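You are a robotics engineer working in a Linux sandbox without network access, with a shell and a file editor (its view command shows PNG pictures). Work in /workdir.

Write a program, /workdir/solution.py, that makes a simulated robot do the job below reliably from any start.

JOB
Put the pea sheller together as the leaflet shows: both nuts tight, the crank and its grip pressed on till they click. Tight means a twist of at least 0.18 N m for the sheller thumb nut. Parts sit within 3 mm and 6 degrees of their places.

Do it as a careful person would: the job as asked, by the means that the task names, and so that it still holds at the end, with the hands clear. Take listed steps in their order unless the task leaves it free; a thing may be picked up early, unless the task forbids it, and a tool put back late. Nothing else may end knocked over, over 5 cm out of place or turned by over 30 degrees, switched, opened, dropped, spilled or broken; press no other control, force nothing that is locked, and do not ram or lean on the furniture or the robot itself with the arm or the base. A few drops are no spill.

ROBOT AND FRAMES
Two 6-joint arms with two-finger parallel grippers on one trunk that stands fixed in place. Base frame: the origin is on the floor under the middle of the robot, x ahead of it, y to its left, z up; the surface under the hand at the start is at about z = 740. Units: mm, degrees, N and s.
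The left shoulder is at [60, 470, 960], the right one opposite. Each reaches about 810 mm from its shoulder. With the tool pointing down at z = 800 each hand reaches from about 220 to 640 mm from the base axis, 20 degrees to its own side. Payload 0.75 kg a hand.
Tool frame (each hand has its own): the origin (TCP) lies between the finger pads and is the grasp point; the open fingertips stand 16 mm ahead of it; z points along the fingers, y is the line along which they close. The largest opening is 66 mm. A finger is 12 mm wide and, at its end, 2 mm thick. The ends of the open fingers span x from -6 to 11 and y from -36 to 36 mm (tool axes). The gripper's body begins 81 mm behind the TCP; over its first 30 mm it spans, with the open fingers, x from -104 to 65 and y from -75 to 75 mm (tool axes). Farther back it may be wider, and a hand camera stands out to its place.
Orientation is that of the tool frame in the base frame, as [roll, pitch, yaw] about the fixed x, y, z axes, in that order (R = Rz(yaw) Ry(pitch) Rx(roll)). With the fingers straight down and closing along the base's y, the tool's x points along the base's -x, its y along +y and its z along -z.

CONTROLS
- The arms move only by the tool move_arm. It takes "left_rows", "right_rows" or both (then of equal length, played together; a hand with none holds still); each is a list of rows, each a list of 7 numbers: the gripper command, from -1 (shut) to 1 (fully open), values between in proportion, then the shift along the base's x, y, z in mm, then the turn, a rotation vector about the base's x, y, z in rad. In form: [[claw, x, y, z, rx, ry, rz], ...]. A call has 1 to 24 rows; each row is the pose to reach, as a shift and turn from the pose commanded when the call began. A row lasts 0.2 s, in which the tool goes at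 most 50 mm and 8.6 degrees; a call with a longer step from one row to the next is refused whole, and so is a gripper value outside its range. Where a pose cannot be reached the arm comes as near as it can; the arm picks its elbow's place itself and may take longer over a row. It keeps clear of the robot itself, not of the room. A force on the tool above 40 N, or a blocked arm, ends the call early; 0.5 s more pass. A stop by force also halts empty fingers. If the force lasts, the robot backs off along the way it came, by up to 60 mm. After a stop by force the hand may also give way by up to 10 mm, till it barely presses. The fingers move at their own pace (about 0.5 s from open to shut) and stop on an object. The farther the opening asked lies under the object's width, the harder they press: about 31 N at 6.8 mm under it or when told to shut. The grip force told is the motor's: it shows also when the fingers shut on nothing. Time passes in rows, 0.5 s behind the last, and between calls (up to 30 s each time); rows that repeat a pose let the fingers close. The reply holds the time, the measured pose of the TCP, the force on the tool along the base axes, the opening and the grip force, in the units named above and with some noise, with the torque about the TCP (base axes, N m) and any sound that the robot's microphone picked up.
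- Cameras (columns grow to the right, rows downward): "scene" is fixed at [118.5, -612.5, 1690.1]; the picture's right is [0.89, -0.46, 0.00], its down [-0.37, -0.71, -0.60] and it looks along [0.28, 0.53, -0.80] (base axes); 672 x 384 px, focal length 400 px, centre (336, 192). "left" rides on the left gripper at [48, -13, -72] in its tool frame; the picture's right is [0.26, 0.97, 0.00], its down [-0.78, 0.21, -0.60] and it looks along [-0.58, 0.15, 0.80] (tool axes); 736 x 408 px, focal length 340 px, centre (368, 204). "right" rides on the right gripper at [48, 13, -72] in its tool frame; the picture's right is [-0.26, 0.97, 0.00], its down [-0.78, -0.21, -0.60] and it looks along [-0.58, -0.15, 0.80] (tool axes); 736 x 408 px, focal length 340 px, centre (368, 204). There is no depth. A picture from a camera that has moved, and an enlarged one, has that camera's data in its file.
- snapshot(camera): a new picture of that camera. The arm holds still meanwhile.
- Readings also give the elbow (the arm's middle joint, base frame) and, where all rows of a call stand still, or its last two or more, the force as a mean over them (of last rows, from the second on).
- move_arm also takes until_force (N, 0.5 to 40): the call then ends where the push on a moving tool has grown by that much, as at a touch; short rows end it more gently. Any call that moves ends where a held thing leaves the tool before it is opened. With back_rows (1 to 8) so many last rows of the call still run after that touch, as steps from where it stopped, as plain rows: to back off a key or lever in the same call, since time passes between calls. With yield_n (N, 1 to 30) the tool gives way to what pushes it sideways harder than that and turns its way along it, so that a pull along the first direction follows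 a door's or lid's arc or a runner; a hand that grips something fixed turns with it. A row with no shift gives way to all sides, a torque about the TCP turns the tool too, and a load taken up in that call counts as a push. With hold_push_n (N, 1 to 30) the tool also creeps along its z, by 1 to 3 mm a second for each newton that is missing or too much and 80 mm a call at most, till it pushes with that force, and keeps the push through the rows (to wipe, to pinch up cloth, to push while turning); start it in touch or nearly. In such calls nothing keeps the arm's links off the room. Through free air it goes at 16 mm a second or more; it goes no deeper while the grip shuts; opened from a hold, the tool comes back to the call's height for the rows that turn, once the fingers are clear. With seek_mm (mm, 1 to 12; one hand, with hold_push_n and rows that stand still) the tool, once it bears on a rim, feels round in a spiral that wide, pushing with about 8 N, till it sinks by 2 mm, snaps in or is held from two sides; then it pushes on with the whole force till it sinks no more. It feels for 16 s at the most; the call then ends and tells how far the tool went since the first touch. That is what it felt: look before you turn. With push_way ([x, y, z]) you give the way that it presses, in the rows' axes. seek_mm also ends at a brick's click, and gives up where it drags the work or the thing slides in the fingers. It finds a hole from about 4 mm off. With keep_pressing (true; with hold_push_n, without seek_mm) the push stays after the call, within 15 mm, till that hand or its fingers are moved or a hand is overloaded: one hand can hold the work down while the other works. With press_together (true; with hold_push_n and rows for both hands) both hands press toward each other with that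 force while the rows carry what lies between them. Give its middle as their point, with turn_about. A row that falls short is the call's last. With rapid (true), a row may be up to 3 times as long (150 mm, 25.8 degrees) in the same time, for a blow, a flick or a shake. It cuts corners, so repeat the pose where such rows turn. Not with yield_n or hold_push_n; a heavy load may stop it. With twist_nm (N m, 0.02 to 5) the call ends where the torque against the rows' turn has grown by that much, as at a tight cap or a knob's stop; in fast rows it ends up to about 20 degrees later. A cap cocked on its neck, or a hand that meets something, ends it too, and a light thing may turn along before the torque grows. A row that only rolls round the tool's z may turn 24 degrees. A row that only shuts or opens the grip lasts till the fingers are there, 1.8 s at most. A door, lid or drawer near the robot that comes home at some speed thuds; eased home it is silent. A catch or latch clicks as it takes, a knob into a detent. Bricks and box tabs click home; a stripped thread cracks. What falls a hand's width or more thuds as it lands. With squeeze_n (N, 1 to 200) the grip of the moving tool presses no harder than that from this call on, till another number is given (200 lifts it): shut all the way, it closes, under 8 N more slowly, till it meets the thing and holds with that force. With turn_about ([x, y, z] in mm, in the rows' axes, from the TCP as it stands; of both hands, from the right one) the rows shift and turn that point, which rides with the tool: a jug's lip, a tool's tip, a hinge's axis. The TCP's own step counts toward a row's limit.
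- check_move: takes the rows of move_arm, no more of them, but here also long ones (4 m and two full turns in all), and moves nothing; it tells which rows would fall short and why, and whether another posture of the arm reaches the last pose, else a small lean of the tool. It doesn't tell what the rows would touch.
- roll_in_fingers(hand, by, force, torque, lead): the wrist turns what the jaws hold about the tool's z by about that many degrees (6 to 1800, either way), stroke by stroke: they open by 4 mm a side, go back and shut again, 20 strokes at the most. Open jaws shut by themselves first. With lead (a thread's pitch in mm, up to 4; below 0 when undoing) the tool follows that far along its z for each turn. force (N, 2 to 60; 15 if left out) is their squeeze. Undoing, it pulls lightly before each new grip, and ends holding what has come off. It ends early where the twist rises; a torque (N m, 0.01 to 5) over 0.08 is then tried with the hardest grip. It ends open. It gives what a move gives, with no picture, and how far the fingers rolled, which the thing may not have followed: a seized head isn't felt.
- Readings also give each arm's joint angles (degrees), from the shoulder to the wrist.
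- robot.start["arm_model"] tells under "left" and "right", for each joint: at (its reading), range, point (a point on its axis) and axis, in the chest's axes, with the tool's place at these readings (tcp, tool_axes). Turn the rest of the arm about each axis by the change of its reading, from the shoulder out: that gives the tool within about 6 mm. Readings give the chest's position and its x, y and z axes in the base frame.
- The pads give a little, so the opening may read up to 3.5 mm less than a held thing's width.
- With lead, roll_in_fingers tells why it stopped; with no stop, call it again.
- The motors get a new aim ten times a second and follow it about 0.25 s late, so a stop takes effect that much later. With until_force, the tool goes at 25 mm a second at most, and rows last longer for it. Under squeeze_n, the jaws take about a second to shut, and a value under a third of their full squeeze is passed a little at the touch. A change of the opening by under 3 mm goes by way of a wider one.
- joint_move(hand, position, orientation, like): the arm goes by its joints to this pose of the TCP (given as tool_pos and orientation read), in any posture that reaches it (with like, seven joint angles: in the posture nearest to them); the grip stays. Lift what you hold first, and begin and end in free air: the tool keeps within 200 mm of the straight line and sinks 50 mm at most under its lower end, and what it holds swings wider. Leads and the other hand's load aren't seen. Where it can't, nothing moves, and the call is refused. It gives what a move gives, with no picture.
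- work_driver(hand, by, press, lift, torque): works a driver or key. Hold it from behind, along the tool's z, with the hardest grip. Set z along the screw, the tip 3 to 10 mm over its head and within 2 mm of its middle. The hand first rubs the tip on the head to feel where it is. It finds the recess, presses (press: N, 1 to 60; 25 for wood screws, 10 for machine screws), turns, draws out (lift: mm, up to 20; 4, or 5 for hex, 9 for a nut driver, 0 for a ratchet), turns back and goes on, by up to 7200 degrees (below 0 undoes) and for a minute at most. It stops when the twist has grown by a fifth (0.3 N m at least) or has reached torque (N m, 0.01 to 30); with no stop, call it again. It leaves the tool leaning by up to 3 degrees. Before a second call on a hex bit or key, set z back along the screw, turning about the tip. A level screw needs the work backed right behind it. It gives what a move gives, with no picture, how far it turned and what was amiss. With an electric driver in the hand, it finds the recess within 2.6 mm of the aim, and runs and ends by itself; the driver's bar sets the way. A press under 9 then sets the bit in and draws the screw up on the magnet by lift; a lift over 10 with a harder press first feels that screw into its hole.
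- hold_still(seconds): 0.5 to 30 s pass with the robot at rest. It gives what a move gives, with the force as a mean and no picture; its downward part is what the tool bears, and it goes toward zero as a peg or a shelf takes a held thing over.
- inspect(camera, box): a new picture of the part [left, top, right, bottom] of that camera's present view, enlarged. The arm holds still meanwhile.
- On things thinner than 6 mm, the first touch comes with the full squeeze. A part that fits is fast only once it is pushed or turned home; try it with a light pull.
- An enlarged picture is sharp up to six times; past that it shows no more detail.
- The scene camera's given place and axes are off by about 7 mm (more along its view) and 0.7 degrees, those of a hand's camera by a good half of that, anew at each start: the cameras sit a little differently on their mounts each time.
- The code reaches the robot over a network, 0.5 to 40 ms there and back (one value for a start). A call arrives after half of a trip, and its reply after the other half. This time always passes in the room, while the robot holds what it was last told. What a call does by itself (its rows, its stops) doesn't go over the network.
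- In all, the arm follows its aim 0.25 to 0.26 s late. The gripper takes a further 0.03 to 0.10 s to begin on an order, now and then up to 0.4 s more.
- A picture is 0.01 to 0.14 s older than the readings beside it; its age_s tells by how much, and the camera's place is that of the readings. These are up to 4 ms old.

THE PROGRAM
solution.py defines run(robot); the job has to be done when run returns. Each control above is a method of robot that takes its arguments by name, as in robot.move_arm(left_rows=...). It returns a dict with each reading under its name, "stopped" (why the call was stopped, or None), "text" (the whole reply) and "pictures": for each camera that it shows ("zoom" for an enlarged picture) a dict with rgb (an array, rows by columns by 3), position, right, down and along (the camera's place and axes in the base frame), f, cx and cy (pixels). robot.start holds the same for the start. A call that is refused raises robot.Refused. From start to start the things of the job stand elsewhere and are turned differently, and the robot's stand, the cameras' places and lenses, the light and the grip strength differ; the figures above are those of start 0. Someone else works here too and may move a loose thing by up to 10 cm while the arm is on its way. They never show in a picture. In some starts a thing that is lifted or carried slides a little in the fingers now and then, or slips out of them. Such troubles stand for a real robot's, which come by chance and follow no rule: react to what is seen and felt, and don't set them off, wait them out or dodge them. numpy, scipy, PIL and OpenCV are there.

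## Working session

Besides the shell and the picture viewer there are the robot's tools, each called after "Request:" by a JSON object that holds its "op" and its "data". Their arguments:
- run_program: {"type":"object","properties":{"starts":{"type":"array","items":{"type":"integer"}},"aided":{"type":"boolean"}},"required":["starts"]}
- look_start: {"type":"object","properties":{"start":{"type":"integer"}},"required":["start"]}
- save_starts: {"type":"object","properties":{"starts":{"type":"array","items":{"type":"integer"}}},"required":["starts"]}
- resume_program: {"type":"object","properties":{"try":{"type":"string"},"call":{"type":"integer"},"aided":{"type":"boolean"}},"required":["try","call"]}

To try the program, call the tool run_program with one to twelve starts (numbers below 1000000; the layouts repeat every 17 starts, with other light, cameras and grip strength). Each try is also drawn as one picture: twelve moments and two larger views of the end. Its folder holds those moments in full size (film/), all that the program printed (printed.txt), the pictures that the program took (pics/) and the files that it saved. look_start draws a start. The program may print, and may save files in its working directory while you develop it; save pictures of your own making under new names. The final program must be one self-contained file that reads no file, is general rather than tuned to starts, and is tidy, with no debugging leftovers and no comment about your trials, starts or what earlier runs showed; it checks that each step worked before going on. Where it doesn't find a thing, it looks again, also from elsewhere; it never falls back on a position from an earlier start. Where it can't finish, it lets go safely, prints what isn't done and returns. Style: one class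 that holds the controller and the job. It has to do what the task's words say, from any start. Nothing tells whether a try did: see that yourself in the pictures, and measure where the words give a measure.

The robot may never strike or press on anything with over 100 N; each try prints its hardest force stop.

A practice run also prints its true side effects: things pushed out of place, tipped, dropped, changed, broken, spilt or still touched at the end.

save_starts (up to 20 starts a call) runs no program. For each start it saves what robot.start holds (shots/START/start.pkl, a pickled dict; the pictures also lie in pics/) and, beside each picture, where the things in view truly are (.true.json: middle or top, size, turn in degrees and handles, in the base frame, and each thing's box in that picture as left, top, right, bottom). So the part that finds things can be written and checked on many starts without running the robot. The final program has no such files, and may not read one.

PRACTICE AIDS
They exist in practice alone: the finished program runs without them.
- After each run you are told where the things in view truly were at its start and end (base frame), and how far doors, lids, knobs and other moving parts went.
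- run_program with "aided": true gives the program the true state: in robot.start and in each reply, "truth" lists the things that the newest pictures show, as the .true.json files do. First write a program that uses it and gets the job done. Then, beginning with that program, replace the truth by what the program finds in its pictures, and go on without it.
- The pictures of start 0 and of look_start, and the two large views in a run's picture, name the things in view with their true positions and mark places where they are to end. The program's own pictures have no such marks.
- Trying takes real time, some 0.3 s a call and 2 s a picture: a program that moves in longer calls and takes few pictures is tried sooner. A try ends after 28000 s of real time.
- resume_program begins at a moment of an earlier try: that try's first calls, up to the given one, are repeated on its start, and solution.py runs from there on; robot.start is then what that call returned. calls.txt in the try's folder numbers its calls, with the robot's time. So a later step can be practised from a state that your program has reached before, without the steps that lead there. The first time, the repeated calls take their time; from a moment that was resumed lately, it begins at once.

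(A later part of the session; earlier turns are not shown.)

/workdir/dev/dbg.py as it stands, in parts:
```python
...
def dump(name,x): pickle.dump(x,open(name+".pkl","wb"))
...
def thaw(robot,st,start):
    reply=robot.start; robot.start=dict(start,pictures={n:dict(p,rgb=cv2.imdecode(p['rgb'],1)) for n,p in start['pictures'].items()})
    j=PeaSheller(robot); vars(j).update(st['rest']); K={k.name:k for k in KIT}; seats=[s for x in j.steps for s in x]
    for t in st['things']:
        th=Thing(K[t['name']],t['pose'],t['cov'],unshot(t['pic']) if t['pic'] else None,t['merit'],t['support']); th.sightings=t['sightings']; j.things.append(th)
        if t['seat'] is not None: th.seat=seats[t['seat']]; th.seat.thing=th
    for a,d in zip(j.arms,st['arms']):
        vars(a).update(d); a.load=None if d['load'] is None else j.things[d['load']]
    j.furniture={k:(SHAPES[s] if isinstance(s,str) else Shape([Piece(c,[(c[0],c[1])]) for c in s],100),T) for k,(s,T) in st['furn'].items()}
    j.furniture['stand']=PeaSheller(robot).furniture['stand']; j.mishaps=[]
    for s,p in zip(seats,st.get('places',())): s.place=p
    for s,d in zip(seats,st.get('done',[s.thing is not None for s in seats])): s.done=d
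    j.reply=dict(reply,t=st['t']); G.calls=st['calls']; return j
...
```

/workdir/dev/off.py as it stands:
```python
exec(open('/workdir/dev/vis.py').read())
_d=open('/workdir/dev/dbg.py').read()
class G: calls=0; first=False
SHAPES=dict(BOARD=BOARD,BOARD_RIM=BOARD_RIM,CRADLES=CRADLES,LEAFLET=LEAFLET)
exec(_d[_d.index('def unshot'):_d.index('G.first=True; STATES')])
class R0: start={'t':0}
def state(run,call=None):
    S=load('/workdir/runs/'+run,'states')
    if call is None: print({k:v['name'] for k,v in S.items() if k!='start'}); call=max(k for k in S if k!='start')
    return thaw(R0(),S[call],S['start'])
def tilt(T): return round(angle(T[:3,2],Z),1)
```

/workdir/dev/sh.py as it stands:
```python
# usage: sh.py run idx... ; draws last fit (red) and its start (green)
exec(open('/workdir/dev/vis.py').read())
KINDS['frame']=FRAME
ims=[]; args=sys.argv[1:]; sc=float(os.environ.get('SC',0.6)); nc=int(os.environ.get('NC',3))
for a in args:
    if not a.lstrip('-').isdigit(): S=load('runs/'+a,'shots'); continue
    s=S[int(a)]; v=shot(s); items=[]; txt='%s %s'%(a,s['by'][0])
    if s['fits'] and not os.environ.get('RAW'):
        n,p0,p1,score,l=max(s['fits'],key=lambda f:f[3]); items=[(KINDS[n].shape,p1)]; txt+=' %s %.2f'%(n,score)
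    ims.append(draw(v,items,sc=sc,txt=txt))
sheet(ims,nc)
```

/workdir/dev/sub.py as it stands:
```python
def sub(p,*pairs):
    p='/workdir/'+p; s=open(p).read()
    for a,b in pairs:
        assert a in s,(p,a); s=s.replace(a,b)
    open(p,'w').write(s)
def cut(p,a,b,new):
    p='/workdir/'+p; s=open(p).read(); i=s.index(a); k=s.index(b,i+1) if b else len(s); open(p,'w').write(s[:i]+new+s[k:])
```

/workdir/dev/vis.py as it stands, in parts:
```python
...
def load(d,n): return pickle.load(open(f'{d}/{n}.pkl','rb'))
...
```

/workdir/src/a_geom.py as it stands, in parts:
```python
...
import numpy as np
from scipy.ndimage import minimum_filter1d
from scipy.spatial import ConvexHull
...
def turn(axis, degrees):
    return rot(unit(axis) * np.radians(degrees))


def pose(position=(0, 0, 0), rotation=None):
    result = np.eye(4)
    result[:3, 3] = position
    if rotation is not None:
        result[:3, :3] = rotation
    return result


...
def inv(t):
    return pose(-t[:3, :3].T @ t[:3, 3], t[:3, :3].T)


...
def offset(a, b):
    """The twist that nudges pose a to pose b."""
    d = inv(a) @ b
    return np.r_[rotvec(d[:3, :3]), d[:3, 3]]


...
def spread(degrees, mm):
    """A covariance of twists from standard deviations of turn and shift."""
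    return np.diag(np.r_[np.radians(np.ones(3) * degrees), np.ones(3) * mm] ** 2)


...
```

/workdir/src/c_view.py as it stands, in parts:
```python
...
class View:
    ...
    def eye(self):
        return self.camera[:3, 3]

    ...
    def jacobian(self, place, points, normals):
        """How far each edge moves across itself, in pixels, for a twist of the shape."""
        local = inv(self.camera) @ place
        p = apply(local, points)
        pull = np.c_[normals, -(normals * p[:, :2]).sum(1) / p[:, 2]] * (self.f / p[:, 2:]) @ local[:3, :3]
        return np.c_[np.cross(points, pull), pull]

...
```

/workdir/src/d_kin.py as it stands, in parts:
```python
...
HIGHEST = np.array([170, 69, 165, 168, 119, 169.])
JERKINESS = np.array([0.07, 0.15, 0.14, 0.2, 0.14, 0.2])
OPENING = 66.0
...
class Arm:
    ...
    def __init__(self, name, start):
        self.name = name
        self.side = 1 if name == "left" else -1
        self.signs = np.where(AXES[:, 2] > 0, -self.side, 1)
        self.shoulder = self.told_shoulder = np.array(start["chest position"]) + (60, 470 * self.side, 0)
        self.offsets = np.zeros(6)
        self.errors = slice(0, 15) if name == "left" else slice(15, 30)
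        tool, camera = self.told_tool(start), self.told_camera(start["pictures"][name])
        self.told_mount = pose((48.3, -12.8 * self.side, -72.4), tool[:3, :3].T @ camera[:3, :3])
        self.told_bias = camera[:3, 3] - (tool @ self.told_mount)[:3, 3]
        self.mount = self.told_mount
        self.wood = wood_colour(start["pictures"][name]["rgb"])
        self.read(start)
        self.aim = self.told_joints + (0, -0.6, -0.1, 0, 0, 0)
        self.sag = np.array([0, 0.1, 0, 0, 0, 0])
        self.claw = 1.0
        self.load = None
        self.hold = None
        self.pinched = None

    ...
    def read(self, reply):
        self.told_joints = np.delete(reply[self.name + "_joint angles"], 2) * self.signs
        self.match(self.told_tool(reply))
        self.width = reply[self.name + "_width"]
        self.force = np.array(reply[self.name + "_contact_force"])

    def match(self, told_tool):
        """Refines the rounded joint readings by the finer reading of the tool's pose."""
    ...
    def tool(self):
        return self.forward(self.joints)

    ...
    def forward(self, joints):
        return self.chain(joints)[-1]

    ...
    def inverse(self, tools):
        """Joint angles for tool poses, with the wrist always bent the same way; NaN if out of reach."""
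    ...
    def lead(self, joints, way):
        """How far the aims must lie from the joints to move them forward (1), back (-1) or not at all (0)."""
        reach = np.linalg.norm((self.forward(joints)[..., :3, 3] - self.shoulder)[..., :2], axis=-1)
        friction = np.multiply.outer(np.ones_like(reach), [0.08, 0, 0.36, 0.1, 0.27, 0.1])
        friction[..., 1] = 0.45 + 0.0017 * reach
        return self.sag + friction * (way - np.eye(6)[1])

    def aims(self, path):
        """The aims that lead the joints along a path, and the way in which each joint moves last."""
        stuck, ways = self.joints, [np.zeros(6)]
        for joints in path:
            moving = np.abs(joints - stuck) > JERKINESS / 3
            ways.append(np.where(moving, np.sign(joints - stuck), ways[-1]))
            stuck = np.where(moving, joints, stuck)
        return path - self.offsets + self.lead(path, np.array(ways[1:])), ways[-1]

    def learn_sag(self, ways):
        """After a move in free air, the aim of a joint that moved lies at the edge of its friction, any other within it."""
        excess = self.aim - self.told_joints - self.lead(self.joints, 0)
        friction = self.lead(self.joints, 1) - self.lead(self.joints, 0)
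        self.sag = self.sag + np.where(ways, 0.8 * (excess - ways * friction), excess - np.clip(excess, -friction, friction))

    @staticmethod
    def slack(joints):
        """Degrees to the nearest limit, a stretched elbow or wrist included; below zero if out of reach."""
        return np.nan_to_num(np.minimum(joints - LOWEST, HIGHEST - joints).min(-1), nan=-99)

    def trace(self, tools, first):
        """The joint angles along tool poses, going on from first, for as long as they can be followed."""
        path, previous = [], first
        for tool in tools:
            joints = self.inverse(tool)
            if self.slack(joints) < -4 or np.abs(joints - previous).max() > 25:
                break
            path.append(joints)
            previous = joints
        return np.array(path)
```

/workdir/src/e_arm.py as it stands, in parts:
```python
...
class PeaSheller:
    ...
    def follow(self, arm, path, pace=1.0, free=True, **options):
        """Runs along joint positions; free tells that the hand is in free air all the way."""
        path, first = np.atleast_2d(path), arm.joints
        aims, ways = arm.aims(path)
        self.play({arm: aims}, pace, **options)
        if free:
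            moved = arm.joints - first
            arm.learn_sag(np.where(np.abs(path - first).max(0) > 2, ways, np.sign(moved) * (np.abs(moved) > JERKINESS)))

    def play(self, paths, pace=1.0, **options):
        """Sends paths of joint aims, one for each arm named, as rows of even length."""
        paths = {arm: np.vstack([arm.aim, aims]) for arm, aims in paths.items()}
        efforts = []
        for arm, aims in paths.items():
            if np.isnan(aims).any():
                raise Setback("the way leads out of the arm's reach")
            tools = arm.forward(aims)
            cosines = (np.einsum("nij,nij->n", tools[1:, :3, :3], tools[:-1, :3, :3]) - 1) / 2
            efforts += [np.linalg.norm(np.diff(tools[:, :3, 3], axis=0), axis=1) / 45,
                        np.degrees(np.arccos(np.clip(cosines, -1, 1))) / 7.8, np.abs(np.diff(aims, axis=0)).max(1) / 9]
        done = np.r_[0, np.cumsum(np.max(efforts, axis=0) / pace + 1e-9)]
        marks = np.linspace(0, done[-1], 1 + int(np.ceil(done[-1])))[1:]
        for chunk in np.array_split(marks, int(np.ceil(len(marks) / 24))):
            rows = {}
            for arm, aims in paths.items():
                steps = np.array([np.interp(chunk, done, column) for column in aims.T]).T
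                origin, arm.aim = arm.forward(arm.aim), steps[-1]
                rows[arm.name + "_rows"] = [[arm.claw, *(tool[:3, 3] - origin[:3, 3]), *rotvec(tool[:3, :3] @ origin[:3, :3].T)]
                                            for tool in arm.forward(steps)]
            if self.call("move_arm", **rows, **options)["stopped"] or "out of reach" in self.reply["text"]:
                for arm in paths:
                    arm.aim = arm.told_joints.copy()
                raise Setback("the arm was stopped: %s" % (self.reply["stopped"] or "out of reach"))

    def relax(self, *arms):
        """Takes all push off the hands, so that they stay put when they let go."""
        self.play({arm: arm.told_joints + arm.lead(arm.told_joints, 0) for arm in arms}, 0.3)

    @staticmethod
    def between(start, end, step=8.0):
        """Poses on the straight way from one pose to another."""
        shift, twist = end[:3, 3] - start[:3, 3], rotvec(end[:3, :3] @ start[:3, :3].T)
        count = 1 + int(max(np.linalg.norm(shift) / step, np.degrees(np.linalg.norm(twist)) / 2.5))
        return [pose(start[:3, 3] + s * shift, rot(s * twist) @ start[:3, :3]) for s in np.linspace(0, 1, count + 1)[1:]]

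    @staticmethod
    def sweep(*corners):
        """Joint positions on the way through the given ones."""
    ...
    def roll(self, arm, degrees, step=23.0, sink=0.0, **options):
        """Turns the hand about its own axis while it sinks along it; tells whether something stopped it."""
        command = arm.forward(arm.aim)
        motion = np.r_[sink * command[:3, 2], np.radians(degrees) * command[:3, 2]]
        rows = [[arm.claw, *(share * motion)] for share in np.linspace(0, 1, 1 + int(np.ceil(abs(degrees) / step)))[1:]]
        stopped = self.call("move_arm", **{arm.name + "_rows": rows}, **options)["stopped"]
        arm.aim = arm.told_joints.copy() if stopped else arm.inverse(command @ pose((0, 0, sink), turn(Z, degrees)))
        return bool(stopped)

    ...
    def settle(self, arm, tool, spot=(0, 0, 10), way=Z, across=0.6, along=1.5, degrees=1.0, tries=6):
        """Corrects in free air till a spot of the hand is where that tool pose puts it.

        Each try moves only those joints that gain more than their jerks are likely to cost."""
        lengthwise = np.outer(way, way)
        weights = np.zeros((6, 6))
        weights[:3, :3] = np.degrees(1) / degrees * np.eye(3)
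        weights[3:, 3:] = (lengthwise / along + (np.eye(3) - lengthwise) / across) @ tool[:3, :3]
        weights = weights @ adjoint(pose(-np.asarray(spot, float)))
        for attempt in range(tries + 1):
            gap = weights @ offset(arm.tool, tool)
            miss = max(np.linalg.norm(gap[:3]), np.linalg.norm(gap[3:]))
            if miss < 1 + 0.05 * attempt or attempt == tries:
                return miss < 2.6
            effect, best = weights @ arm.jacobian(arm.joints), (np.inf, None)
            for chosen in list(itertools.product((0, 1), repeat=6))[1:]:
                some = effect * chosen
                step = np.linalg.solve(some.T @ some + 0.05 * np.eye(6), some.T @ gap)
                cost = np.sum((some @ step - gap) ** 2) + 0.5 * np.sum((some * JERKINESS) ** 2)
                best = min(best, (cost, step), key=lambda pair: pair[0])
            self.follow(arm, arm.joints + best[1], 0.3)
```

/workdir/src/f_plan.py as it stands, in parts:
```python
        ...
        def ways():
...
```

View /workdir/v/a.png

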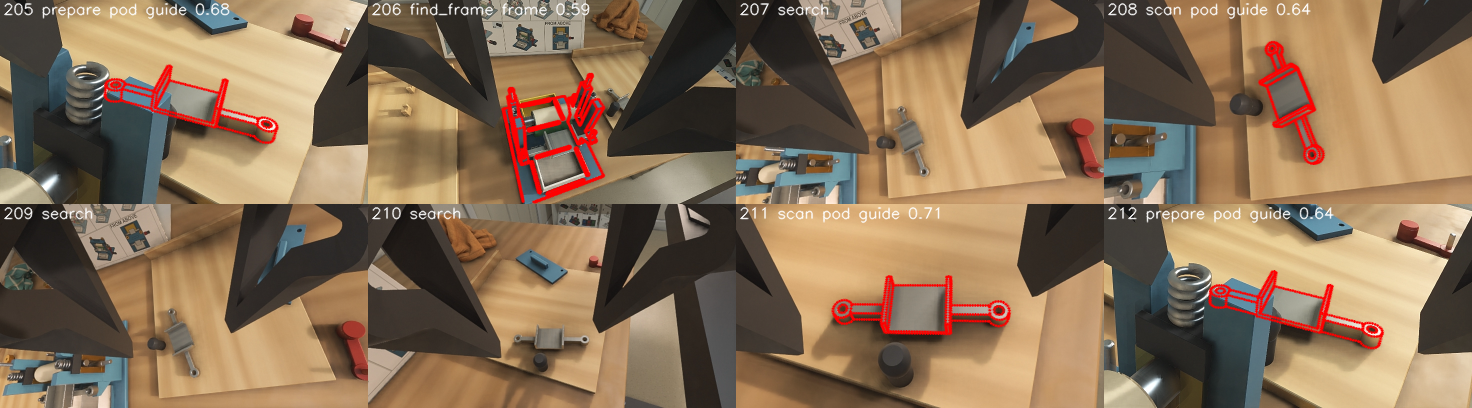

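```bash
cd /workdir && cat > dev/t22.py <<'EOF'
exec(open('/workdir/dev/off.py').read())
import re
DATA=[]
for n in (17,18,19,21,22,24,25,26,27,31):
    M=load(f'runs/027_start{n}','moves'); S=load(f'runs/027_start{n}','states'); j=state(f'027_start{n}',max(k for k in S if k!='start'))
    stops=[int(l[1:].split()[0]) for l in open(f'runs/027_start{n}/o.txt') if '!!' in l and ('stopped in' in l or 'out of reach' in l)]
    for a in j.arms:
        a.sag=np.zeros(6); seq=[]; last=0; tl=0
        for m in M:
            if m['h']!=a.name or not m['free']: continue
            q=m['q1']; moved=q-m['q0']; p=m['path']
            big=np.abs(p[-1]-m['q0'])>2
            step=p[-1]-p[-2] if len(p)>1 else p[-1]-m['q0']
            way=np.where(big,np.sign(step)*(np.abs(step)>0.15),np.sign(moved)*(np.abs(moved)>JERKINESS))
            e=m['a1']-(q-m['off'])-a.lead(q,way); fr=a.lead(q,1)-a.lead(q,0)
            Jt=a.jacobian(q); R=a.forward(q)[:3,:3]; Jb=np.r_[Jt[:3],R@Jt[3:]]
            seq.append(dict(e=e,way=way,fr=fr,J=Jb,stop=any(last<s<=m['call'] for s in stops),dt=m['t']-tl,q=q,load=m['load'],F=np.linalg.norm(m['force']),big=big.any())); last=m['call']; tl=m['t']
        DATA.append(seq)
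pickle.dump(DATA,open('/tmp/sag.pkl','wb'))
for k in range(6):
    for w in (1,-1):
        x=np.array([s['e'][k] for seq in DATA for i,s in enumerate(seq) if s['way'][k]==w and not any(t['stop'] for t in seq[:i+1])]); print(k,w,len(x),np.median(x).round(2),(1.48*np.median(np.abs(x-np.median(x)))).round(2),x.std().round(2))
EOF
python3 dev/t22.py; cat > dev/t23.py <<'EOF'
import pickle,numpy as np,itertools
np.set_printoptions(precision=2,suppress=True,linewidth=170)
DATA=pickle.load(open('/tmp/sag.pkl','rb')); JERK=np.array([0.07, 0.15, 0.14, 0.2, 0.14, 0.2])
def report(name,errs):
    out=[]
    for sel in (0,1):
        c=np.array([np.linalg.norm(s['J'][3:]@r) for s,r,after in errs if after==sel and s['F']<14 and np.count_nonzero(s['way'][:3])>=2]); out+=[np.sqrt((c**2).mean()),*np.percentile(c,[50,90,99])]
    print(name.ljust(46),np.array(out))
def simple(cart,g):
    errs=[]
    for seq in DATA:
        x=np.zeros(6); after=0
        for s in seq:
            after|=s['stop']; sag=np.linalg.solve(s['J'],x) if cart else x
            r=s['e']-sag; errs.append((s,r*(s['way']!=0),after))
            d=np.where(s['way'],g*r,r-np.clip(r,-s['fr'],s['fr'])); x=x+(s['J']@d if cart else d)
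    report(f'cart={cart} g={g}',errs)
def kalman(sc=0.8,tau=10,sj=1.0,qj=0.01,p0=0.2,sr=0.1,white=0.3,show=True):
    errs=[]
    for seq in DATA:
        C=np.r_[np.radians([sr]*3),[sc]*3]**2
        x=np.zeros(18); P=np.diag(np.r_[np.radians([.3]*3)**2,[2**2]*3,C,[p0**2]*6]); after=0
        for s in seq:
            after|=s['stop']; f=np.exp(-s['dt']/tau); F=np.r_[[1]*6,[f]*6,[1]*6]; x=F*x; P=P*np.outer(F,F)+np.diag(np.r_[np.radians([.01]*3)**2,[.05**2]*3,C*(1-f*f),[qj**2]*6])
            if s['stop']: P[:6,:6]+=np.diag(np.r_[np.radians([1,1,2]),[4]*3]**2)
            Ji=np.linalg.inv(s['J']); H=np.c_[Ji,Ji,np.eye(6)]; r=s['e']-H@x; errs.append((s,r*(s['way']!=0),after))
            z=np.where(s['way'],r,r-np.clip(r,-s['fr'],s['fr'])); m=z!=0
            if m.any():
                R=np.diag((sj*JERK)**2)+Ji@np.diag(C*white**2)@Ji.T; Hm=H[m]; K=P@Hm.T@np.linalg.inv(Hm@P@Hm.T+R[np.ix_(m,m)]); x=x+K@z[m]; P=P-K@Hm@P
    report(f'K sc={sc} tau={tau} sj={sj} qj={qj} sr={sr} w={white}',errs)
for c in (0,1):
    for g in (0.8,0.5,0.3,0.15): simple(c,g)
kalman(); kalman(tau=3); kalman(tau=30); kalman(tau=.1); kalman(sc=.4); kalman(sc=1.5); kalman(sj=2); kalman(qj=.05); kalman(sr=.25)
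EOF
python3 dev/t23.py
```

```text
0 1 305 0.09 0.21 0.36
0 -1 377 -0.04 0.22 0.26
1 1 631 0.09 0.48 0.62
1 -1 251 0.19 0.62 0.86
2 1 659 -0.25 0.74 0.84
2 -1 425 -0.16 0.74 0.94
3 1 451 -0.02 0.66 0.68
3 -1 397 -0.1 0.62 0.69
4 1 473 -0.52 0.93 0.83
4 -1 890 -0.27 0.85 0.83
5 1 438 0.08 0.6 0.68
5 -1 473 -0.02 0.6 0.67
cart=0 g=0.8                                   [ 6.14  2.92  8.1  24.4   7.56  3.41 11.99 25.11]
cart=0 g=0.5                                   [ 5.95  3.03  8.19 22.06  7.78  3.62 12.59 26.59]
cart=0 g=0.3                                   [ 6.06  3.28  8.33 23.12  8.25  4.01 13.27 28.38]
cart=0 g=0.15                                  [ 6.39  3.5   8.72 23.81  8.98  4.58 13.8  26.76]
cart=1 g=0.8                                   [ 6.08  2.82  8.03 24.38  6.14  2.84  8.93 21.36]
cart=1 g=0.5                                   [ 5.83  2.8   7.96 22.37  5.85  2.85  8.61 21.29]
cart=1 g=0.3                                   [ 5.88  3.01  7.81 22.32  6.02  3.14  9.25 23.14]
cart=1 g=0.15                                  [ 6.25  3.2   8.92 24.19  6.55  3.36  9.74 23.66]
K sc=0.8 tau=10 sj=1.0 qj=0.01 sr=0.1 w=0.3    [ 5.12  2.3   5.71 21.93  5.14  2.17  5.9  21.65]
K sc=0.8 tau=3 sj=1.0 qj=0.01 sr=0.1 w=0.3     [ 5.13  2.27  5.7  22.83  5.13  2.25  5.9  21.8 ]
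K sc=0.8 tau=30 sj=1.0 qj=0.01 sr=0.1 w=0.3    [ 5.1   2.32  5.77 21.41  5.17  2.2   5.95 21.62]
K sc=0.8 tau=0.1 sj=1.0 qj=0.01 sr=0.1 w=0.3   [ 5.16  2.24  5.61 22.37  5.19  2.22  5.93 22.13]
K sc=0.4 tau=10 sj=1.0 qj=0.01 sr=0.1 w=0.3    [ 5.12  2.31  5.61 22.62  5.17  2.22  5.86 21.98]
K sc=1.5 tau=10 sj=1.0 qj=0.01 sr=0.1 w=0.3    [ 5.18  2.28  5.93 21.62  5.14  2.19  6.03 21.35]
K sc=0.8 tau=10 sj=2 qj=0.01 sr=0.1 w=0.3      [ 5.18  2.39  5.8  23.2   5.18  2.3   6.06 21.87]
K sc=0.8 tau=10 sj=1.0 qj=0.05 sr=0.1 w=0.3    [ 5.19  2.24  6.26 22.13  5.29  2.29  7.14 20.89]
K sc=0.8 tau=10 sj=1.0 qj=0.01 sr=0.25 w=0.3   [ 5.11  2.26  5.76 21.98  5.12  2.17  6.07 21.64]
```

```bash
cd /workdir && cat > /tmp/ed4.py <<'EOF'
exec(open('/workdir/dev/sub.py').read())
cut('src/d_kin.py','    def learn_sag(','    @staticmethod\n    def slack','''    def learn_sag(self, ways):
        """After a move in free air, the aim of a joint that moved lies at the edge of its friction, any other within it.

        A Kalman filter shares out what is left over between the pose believed to be commanded and the joints' sag."""
        excess = self.aim - self.told_joints - self.lead(self.joints, 0)
        friction = self.lead(self.joints, 1) - self.lead(self.joints, 0)
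        surprise = np.where(ways, excess - ways * friction, excess - np.clip(excess, -friction, friction))
        jacobian = self.jacobian(self.joints)
        per_pose = np.linalg.inv(np.r_[jacobian[:3], self.tool[:3, :3] @ jacobian[3:]])
        sensitivity = np.c_[per_pose, np.eye(6)]
        self.aim_doubt += block_diag(spread(0.01, 0.05), 0.02 ** 2 * np.eye(6))
        expected = (sensitivity @ self.aim_doubt @ sensitivity.T + per_pose @ spread(0.1, 0.8) @ per_pose.T
                    + np.diag(JERKINESS ** 2 + 1e4 * (surprise == 0)))
        expected *= max(1, surprise @ np.linalg.solve(expected, surprise) / 25)
        gain = self.aim_doubt @ sensitivity.T @ np.linalg.inv(expected)
        drift, sag = np.split(gain @ surprise, 2)
        self.aim, self.sag = self.aim - per_pose @ drift, self.sag + sag
        self.aim_doubt -= gain @ expected @ gain.T

    def halted(self):
        """After a stop the commanded pose is about the measured one."""
        self.aim = self.told_joints.copy()
        self.aim_doubt[:6, :6] += spread((1, 1, 2), 4)

''')
sub('src/d_kin.py',('''        self.claw = 1.0
''','''        self.aim_doubt = block_diag(spread(0.6, 3), 0.2 ** 2 * np.eye(6))
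        self.claw = 1.0
'''))
sub('src/a_geom.py',('from scipy.ndimage','from scipy.linalg import block_diag\nfrom scipy.ndimage'))
sub('src/e_arm.py',('''                    arm.aim = arm.told_joints.copy()
''','''                    arm.halted()
'''),('''        arm.aim = arm.told_joints.copy() if stopped else arm.inverse(command @ pose((0, 0, sink), turn(Z, degrees)))
''','''        arm.aim = arm.inverse(command @ pose((0, 0, sink), turn(Z, degrees)))
        if stopped:
            arm.halted()
'''),('''        if free:
''','''        if free and not arm.pressed:
'''),('''            if miss < 1 + 0.05 * attempt or attempt == tries:
''','''            if miss < 1 + 0.05 * attempt or attempt == tries or attempt > 0 and arm.pressed:
'''))
sub('src/d_kin.py',('''        self.force = np.array(reply[self.name + "_contact_force"])
''','''        self.force = np.array(reply[self.name + "_contact_force"])
        self.pressed = np.linalg.norm(self.force) > 15
'''),('''        return path - self.offsets + self.lead(path, np.array(ways[1:])), ways[-1]''','''        return np.minimum(path - self.offsets + self.lead(path, np.array(ways[1:])), END_STOPS), ways[-1]'''),
('''JERKINESS =''','''END_STOPS = np.array([174, 69.7, 177, 174, 125, 174])
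JERKINESS ='''))
sub('dev/dbg.py',("vars(a).update(d);","vars(a).update(d); a.told_joints=d['told_joints'];"))
EOF
python3 /tmp/ed4.py; for n in 18 27; do grep -v "   sight" runs/027_start$n/o.txt | grep -B3 "has left the f" | cut -c1-190; done; echo; grep -h -B2 "SETBACK the fingers met\|SETBACK no grasp" runs/027_start*/o.txt | grep -v "   sight" | cut -c1-150; grep -B1 "frame isn't\|frame wasn't" runs/027_start26/o.txt | cut -c1-150; grep "sight" runs/027_start17/o.txt | tail -45 | head -12
```

```text
===== [247 317s] bearing fork cpu 89 wall 736
[250 322s] prepare bearing fork left at [310.  512.  774.1] moved [1.6 1.6 0.1] tilt 0.3 m 0.79 w 20 way [ 0.  0. -1.] spot None v 116
[259 332s] pick width 0.0 fit 0.79 592.5 [ 1.1 -0.8 -0.6] hold-nom [-0.  -0.1  0.   1.1 -0.   0.2]
[259 332s] SETBACK the bearing fork has left the fingers v 117 ['install', 'fit_part', 'mount', 'insert', 'gauge', 'check_load']
[488 580s]   settle True [ 1.  -0.4  0.3] [-0.5 -0.2  0.1] n 1
[496 596s] prepare bearing fork left at [374.  199.9 764.6] moved [-0.5 -0.1  0.4] tilt 0.1 m 0.74 w 20 way [ 0.  -0.3 -1. ] spot None v 267
[507 609s] pick width 0.1 fit 0.82 250.5 [-0.1  0.3 -0.8] hold-nom [-0.  -0.1  0.  -0.7  0.   0.3]
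[507 609s] SETBACK the bearing fork has left the fingers v 268 ['install', 'fit_part', 'mount', 'insert', 'gauge', 'check_load']

===== [605 769s] pod guide cpu 163 wall 1472
[608 773s] prepare pod guide right at [ 564.7 -226.1  763.4] moved [-0.3  1.1  0.3] tilt 0.1 m 0.71 w 50 way [ 0.   0.3 -1. ] spot None v 212
[615 780s] SETBACK the fingers met something on the way to the pod guide v 213 ['install', 'fit_part', 'pick']
--
===== [374 451s] bearing fork cpu 159 wall 1020
[378 461s] prepare bearing fork left at [401.9 106.5 764.3] moved [-0.7 -1.4  1.2] tilt 0.2 m 0.68 w 20 way [ 0.  -0.5 -0.9] spot None v 199
[386 485s] SETBACK the fingers met something on the way to the bearing fork v 200 ['install', 'fit_part', 'pick']
--
[391 494s] prepare bearing fork left at [401.7 107.7 764.3] moved [-1.1  0.4  0.7] tilt 0.1 m 0.82 w 20 way [ 0.  -0.5 -0.9] spot None v 202
[399 513s] SETBACK the fingers met something on the way to the bearing fork v 203 ['install', 'fit_part', 'pick']
--
[202 246s]   settle True [0.8 1.8 0.4] [ 0.3 -0.2 -0.2] n 1
[212 266s] prepare bearing fork left at [576.3 206.2 757.4] moved [13.  19.5  1.6] tilt 88.2 m 0.82 w 20 way [ 0.  -1.   0.3] spot [512.1 296.8 764.2]
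[224 283s] SETBACK the fingers met something on the way to the bearing fork v 131 ['site_frame', 'pick']
--
[377 516s] !! move_arm ['stops so far: 1, the hardest at 40 N']
[378 518s] !! move_arm ['stops so far: 1, the hardest at 40 N']
[378 518s] SETBACK the fingers met something on the way to the bearing fork v 143 ['install', 'fit_part', 'pick']
--
===== [602 820s] pressure block cpu 262 wall 1676
[605 825s] prepare pressure block left at [625.8 118.2 755.6] moved [-0.7  0.4  0.1] tilt 30.9 m 0.83 w 20 way [ 0.   0.5 -0.9] spot None v 230
[612 836s] SETBACK the fingers met something on the way to the pressure block v 231 ['install', 'fit_part', 'pick']
--
===== [703 955s] pod guide cpu 287 wall 1884
[707 966s] prepare pod guide right at [ 566.9 -138.7  754.7] moved [ 0.9 -0.2 -0.4] tilt 0.6 m 0.69 w 50 way [ 0.   0.3 -1. ] spot None v 254
[714 975s] SETBACK the fingers met something on the way to the pod guide v 255 ['install', 'fit_part', 'pick']
--
[515 657s] misfit bearing fork 0.87 370 [-0.  -0.1  0.1 -0.7  0.7  0.3] TRUE [-1.  -0.1  0.9] yaw 0 tilt 0  v 272
===== [515 657s] bearing fork cpu 237 wall 1480
[515 657s] SETBACK no grasp reaches the bearing fork v 272 ['install', 'fit_part', 'prepare', 'plan']
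--
[537 686s] prepare bearing fork left at [668.6 145.5 765.4] moved [-1.7  1.   0.1] tilt 0.4 m 0.82 w 20 way [ 0.  -0.7 -0.7] spot None v 288
[546 703s] SETBACK the fingers met something on the way to the bearing fork v 289 ['install', 'fit_part', 'pick']
===== [546 703s] setback cpu 256 wall 1558
[549 708s] SETBACK no grasp reaches the bearing fork v 290 ['install', 'fit_part', 'prepare', 'plan']
--
[763 996s] misfit spring 0.78 129 [-1.3 -0.2 -0.   0.7  0.2  1.4] TRUE [-0.   0.9  1.9] yaw 0 tilt 0  v 350
===== [763 996s] spring cpu 310 wall 2006
[763 996s] SETBACK no grasp reaches the spring v 350 ['install', 'fit_part', 'prepare', 'plan']
[980 1341s]   sight 0.0 0 None v 402
[980 1341s] SETBACK the frame isn't where it was v 402 ['install', 'fit_part', 'mount', 'insert', 'check_frame']
[807 1062s]   sight 0.11 607 None v 248
[809 1065s]   sight 0.19 823 None v 249
[811 1068s]   sight 0.13 437 None v 250
[813 1070s]   sight 0.15 1419 None v 251
[817 1079s]   sight 0.06 680 None v 252
[820 1085s]   sight 0.19 1771 None v 253
[822 1088s]   sight 0.11 148 None v 254
[824 1090s]   sight 0.12 596 None v 255
[826 1092s]   sight 0.2 864 None v 256
[828 1096s]   sight 0.15 454 None v 257
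[830 1098s]   sight 0.18 1706 None v 258
[834 1107s]   sight 0.09 670 None v 259
```

```bash
cd /workdir && cat > /tmp/t.py <<'EOF'
exec(open('/workdir/dev/off.py').read())
for n,c in ((17,615),(19,386),(20,224),(22,378),(24,612),(24,714),(26,546)):
    M=load(f'runs/027_start{n}','moves'); j=state(f'027_start{n}',c); print(n,c)
    for m in [m for m in M if m['call']<c][-3:]:
        a=j.arms[m['h']=='right']; T=a.forward(m['path'][-1]); print('  ',m['call'],m['free'],'q',m['q1'].round(0),'aim-q',(m['a1']+m['off']-m['q1']).round(1),'sag',m['sag'][1:5].round(1),'err',offset(T,a.forward(m['q1']))[3:].round(1),'F',np.linalg.norm(m['force']).round())
EOF
python3 /tmp/t.py; SC=0.5 NC=4 python3 dev/sh.py 027_start17 240 242 249 251 253 274 027_start26 402 027_start22 247
```

```text
17 615
   612 True q [ 29.  43.  76. -10.  48.  34.] aim-q [-0.1  0.2 -1.  -0.   0.3 -0.3] sag [ 0.  -0.6 -0.   0.2] err [-1.7 -0.1 -1. ] F 6.0
   613 True q [29. 43. 76. -9. 48. 33.] aim-q [-0.  -1.5 -0.4 -0.1  0.4  0.2] sag [ 0.1 -0.6  0.1  0.5] err [1.2 0.2 1.2] F 2.0
   614 False q [ 28.  45.  75. -10.  46.  34.] aim-q [-0.2  0.1 -1.   0.1 -0.1 -0.3] sag [-1.2 -0.2 -0.2  0.2] err [-3.4  0.7 -9.1] F 6.0
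19 386
   383 True q [-38.  64.  38. -19. 102. 142.] aim-q [-0.1 -3.6  2.   0.  -2.   0.7] sag [-0.5  1.3 -0.3 -1.8] err [1.  0.9 2.1] F 10.0
   384 True q [-38.  64.  38. -19. 102. 142.] aim-q [ 0.1 -2.   0.9 -0.1 -1.2  0.3] sag [-0.8  1.6 -0.1 -1.8] err [-0.3  0.3  0.1] F 2.0
   385 False q [-38.  63.  44. -18.  97. 143.] aim-q [-0.1 -3.7  2.2 -0.2 -2.1  0.7] sag [ 0.4  1.2 -0.1 -1.6] err [ 4.1 -2.6  9.9] F 11.0
20 224
   221 True q [ -20.   52.   61.  -20.   59. -145.] aim-q [-1.4 -2.1 -0.6 -2.3 -0.4  0.9] sag [-0.7 -0.3 -1.6 -0.7] err [-0.7 -2.2 -0.6] F 13.0
   222 True q [ -20.   52.   61.  -20.   59. -146.] aim-q [-1.8 -2.2 -0.1 -2.1 -0.8  0. ] sag [-0.7 -0.3 -2.1 -0.7] err [-0.5 -2.3 -0.8] F 12.0
   223 False q [ -21.   53.   59.  -20.   57. -147.] aim-q [-2.6  0.5 -0.1 -1.9 -0.9  0.7] sag [-0.7  0.1 -2.1 -1. ] err [  6.5  -7.1 -13.3] F 20.0
22 378
   375 True q [-35.  47.  66.  10.  55. 140.] aim-q [ 0.4 -0.3 -0.2 -0.5 -0.3  0.6] sag [-0.3 -0.7 -0.8 -0.1] err [ 0.1  2.  -1. ] F 2.0
   376 True q [-34.  47.  66.  10.  55. 140.] aim-q [ 0.3 -1.9 -0.5 -0.5  0.2  0.5] sag [-0.3 -0.6 -0.6 -0.1] err [-0.  -0.7  1.3] F 3.0
   377 False q [-34.  48.  65.  10.  53. 140.] aim-q [ 0.1 -0.1 -1.2  0.  -0.3 -0.1] sag [-1.6 -0.6 -0.6 -0.1] err [  6.    1.6 -12.5] F 7.0
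24 612
   609 True q [-43.  61.  55.  47.  48. 148.] aim-q [ 0.4  0.1 -0.9 -0.3 -1.2  0.2] sag [-0.  -0.   0.2 -1.2] err [-1.2  0.2  0.1] F 7.0
   610 True q [-43.  61.  54.  46.  48. 148.] aim-q [ 0.3 -1.7  0.2  0.5 -1.5 -0.3] sag [ 0.1 -0.4 -0.1 -1. ] err [ 0.8 -0.2  0.8] F 1.0
   611 False q [-42.  64.  50.  46.  48. 151.] aim-q [ 0.4 -0.  -0.5 -0.1 -0.9  0.2] sag [-1.4  0.4  0.5 -1.2] err [ 7.9 -5.7 -8.8] F 8.0
24 714
   711 True q [ 29.  56.  52.  13.  62. -56.] aim-q [ 0.3 -0.4 -0.1 -0.5 -1.1  0.6] sag [-0.1 -0.3 -0.5 -0.8] err [-1.8 -0.7  0.4] F 7.0
   712 True q [ 29.  56.  51.  13.  63. -56.] aim-q [ 0.1 -2.   0.4 -0.5 -0.9  0.5] sag [-0.4  0.1 -0.5 -0.9] err [-0.5  1.   0.8] F 4.0
   713 False q [ 29.  57.  51.  13.  60. -56.] aim-q [ 0.3 -0.1 -0.4 -0.3 -0.7  0.3] sag [-1.7  0.7 -0.5 -1.1] err [ -5.   -3.9 -12.3] F 4.0
26 546
   543 True q [-16.  64.  42. -46.  55.  78.] aim-q [-0.1 -3.1  1.  -0.1 -0.6  0.5] sag [-1.5  0.5 -0.2 -0.9] err [-1.8  0.6 -0.6] F 9.0
   544 True q [-16.  64.  42. -46.  55.  78.] aim-q [-0.1 -3.   0.6  0.2 -0.4 -0. ] sag [-1.5  0.6 -0.2 -0.9] err [-0.9  0.7 -0.3] F 7.0
   545 False q [-17.  67.  38. -45.  55.  76.] aim-q [-0.2  0.1 -1.2  0.2 -0.2 -0.2] sag [-1.5  0.6  0.1 -0.7] err [-5.5 -0.2 -6.9] F 9.0
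```

View /workdir/v/a.png

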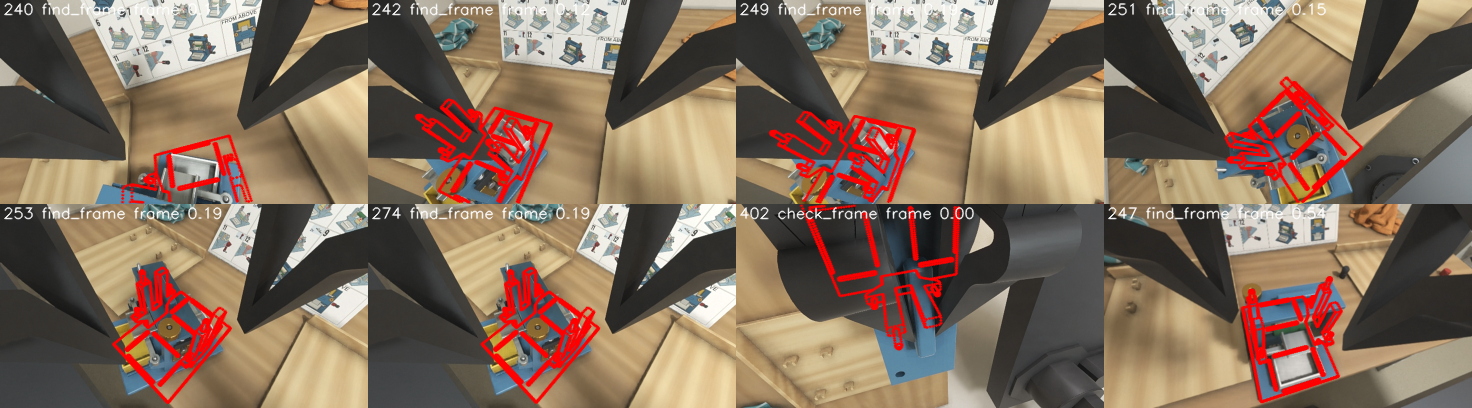

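```bash
cd /workdir && ls && wc -l src/*.py dev/*.py && mkdir -p bak && cp -r src bak/src_$(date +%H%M)
```

```text
bak
build.py
dev
pics
runs
shots
solution.py
src
start0
tab.py
v
   233 src/a_geom.py
   264 src/b_shapes.py
   250 src/c_view.py
   171 src/d_kin.py
   222 src/e_arm.py
   149 src/f_plan.py
   315 src/g_find.py
   116 src/h_grasp.py
   249 src/i_handle.py
   283 src/j_job.py
    50 dev/bundle.py
    12 dev/crop.py
   128 dev/dbg.py
    28 dev/e1.py
    48 dev/e10.py
    31 dev/e11.py
    19 dev/e12.py
     9 dev/e13.py
    25 dev/e2.py
    51 dev/e3.py
    34 dev/e4.py
     7 dev/e5.py
    13 dev/e6.py
    18 dev/e7.py
    15 dev/e8.py
    28 dev/e9.py
     5 dev/full.py
    21 dev/kin.py
    64 dev/lib0.py
    11 dev/mont.py
     5 dev/mv.py
    14 dev/mv2.py
    11 dev/off.py
    16 dev/r5.py
    11 dev/sh.py
    70 dev/shapes_p.py
    10 dev/sim.py
     7 dev/sub.py
    16 dev/t1.py
    26 dev/t10.py
    15 dev/t11.py
     8 dev/t12.py
    18 dev/t13.py
    12 dev/t14.py
     4 dev/t15.py
    19 dev/t16.py
    11 dev/t17.py
    10 dev/t18.py
    12 dev/t19.py
    21 dev/t2.py
    20 dev/t20.py
    28 dev/t21.py
    22 dev/t22.py
    33 dev/t23.py
    28 dev/t3.py
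    10 dev/t4.py
    32 dev/t5.py
    41 dev/t6.py
    10 dev/t7.py
    16 dev/t8.py
    22 dev/t9.py
     8 dev/truth.py
    33 dev/vis.py
  3488 total
```

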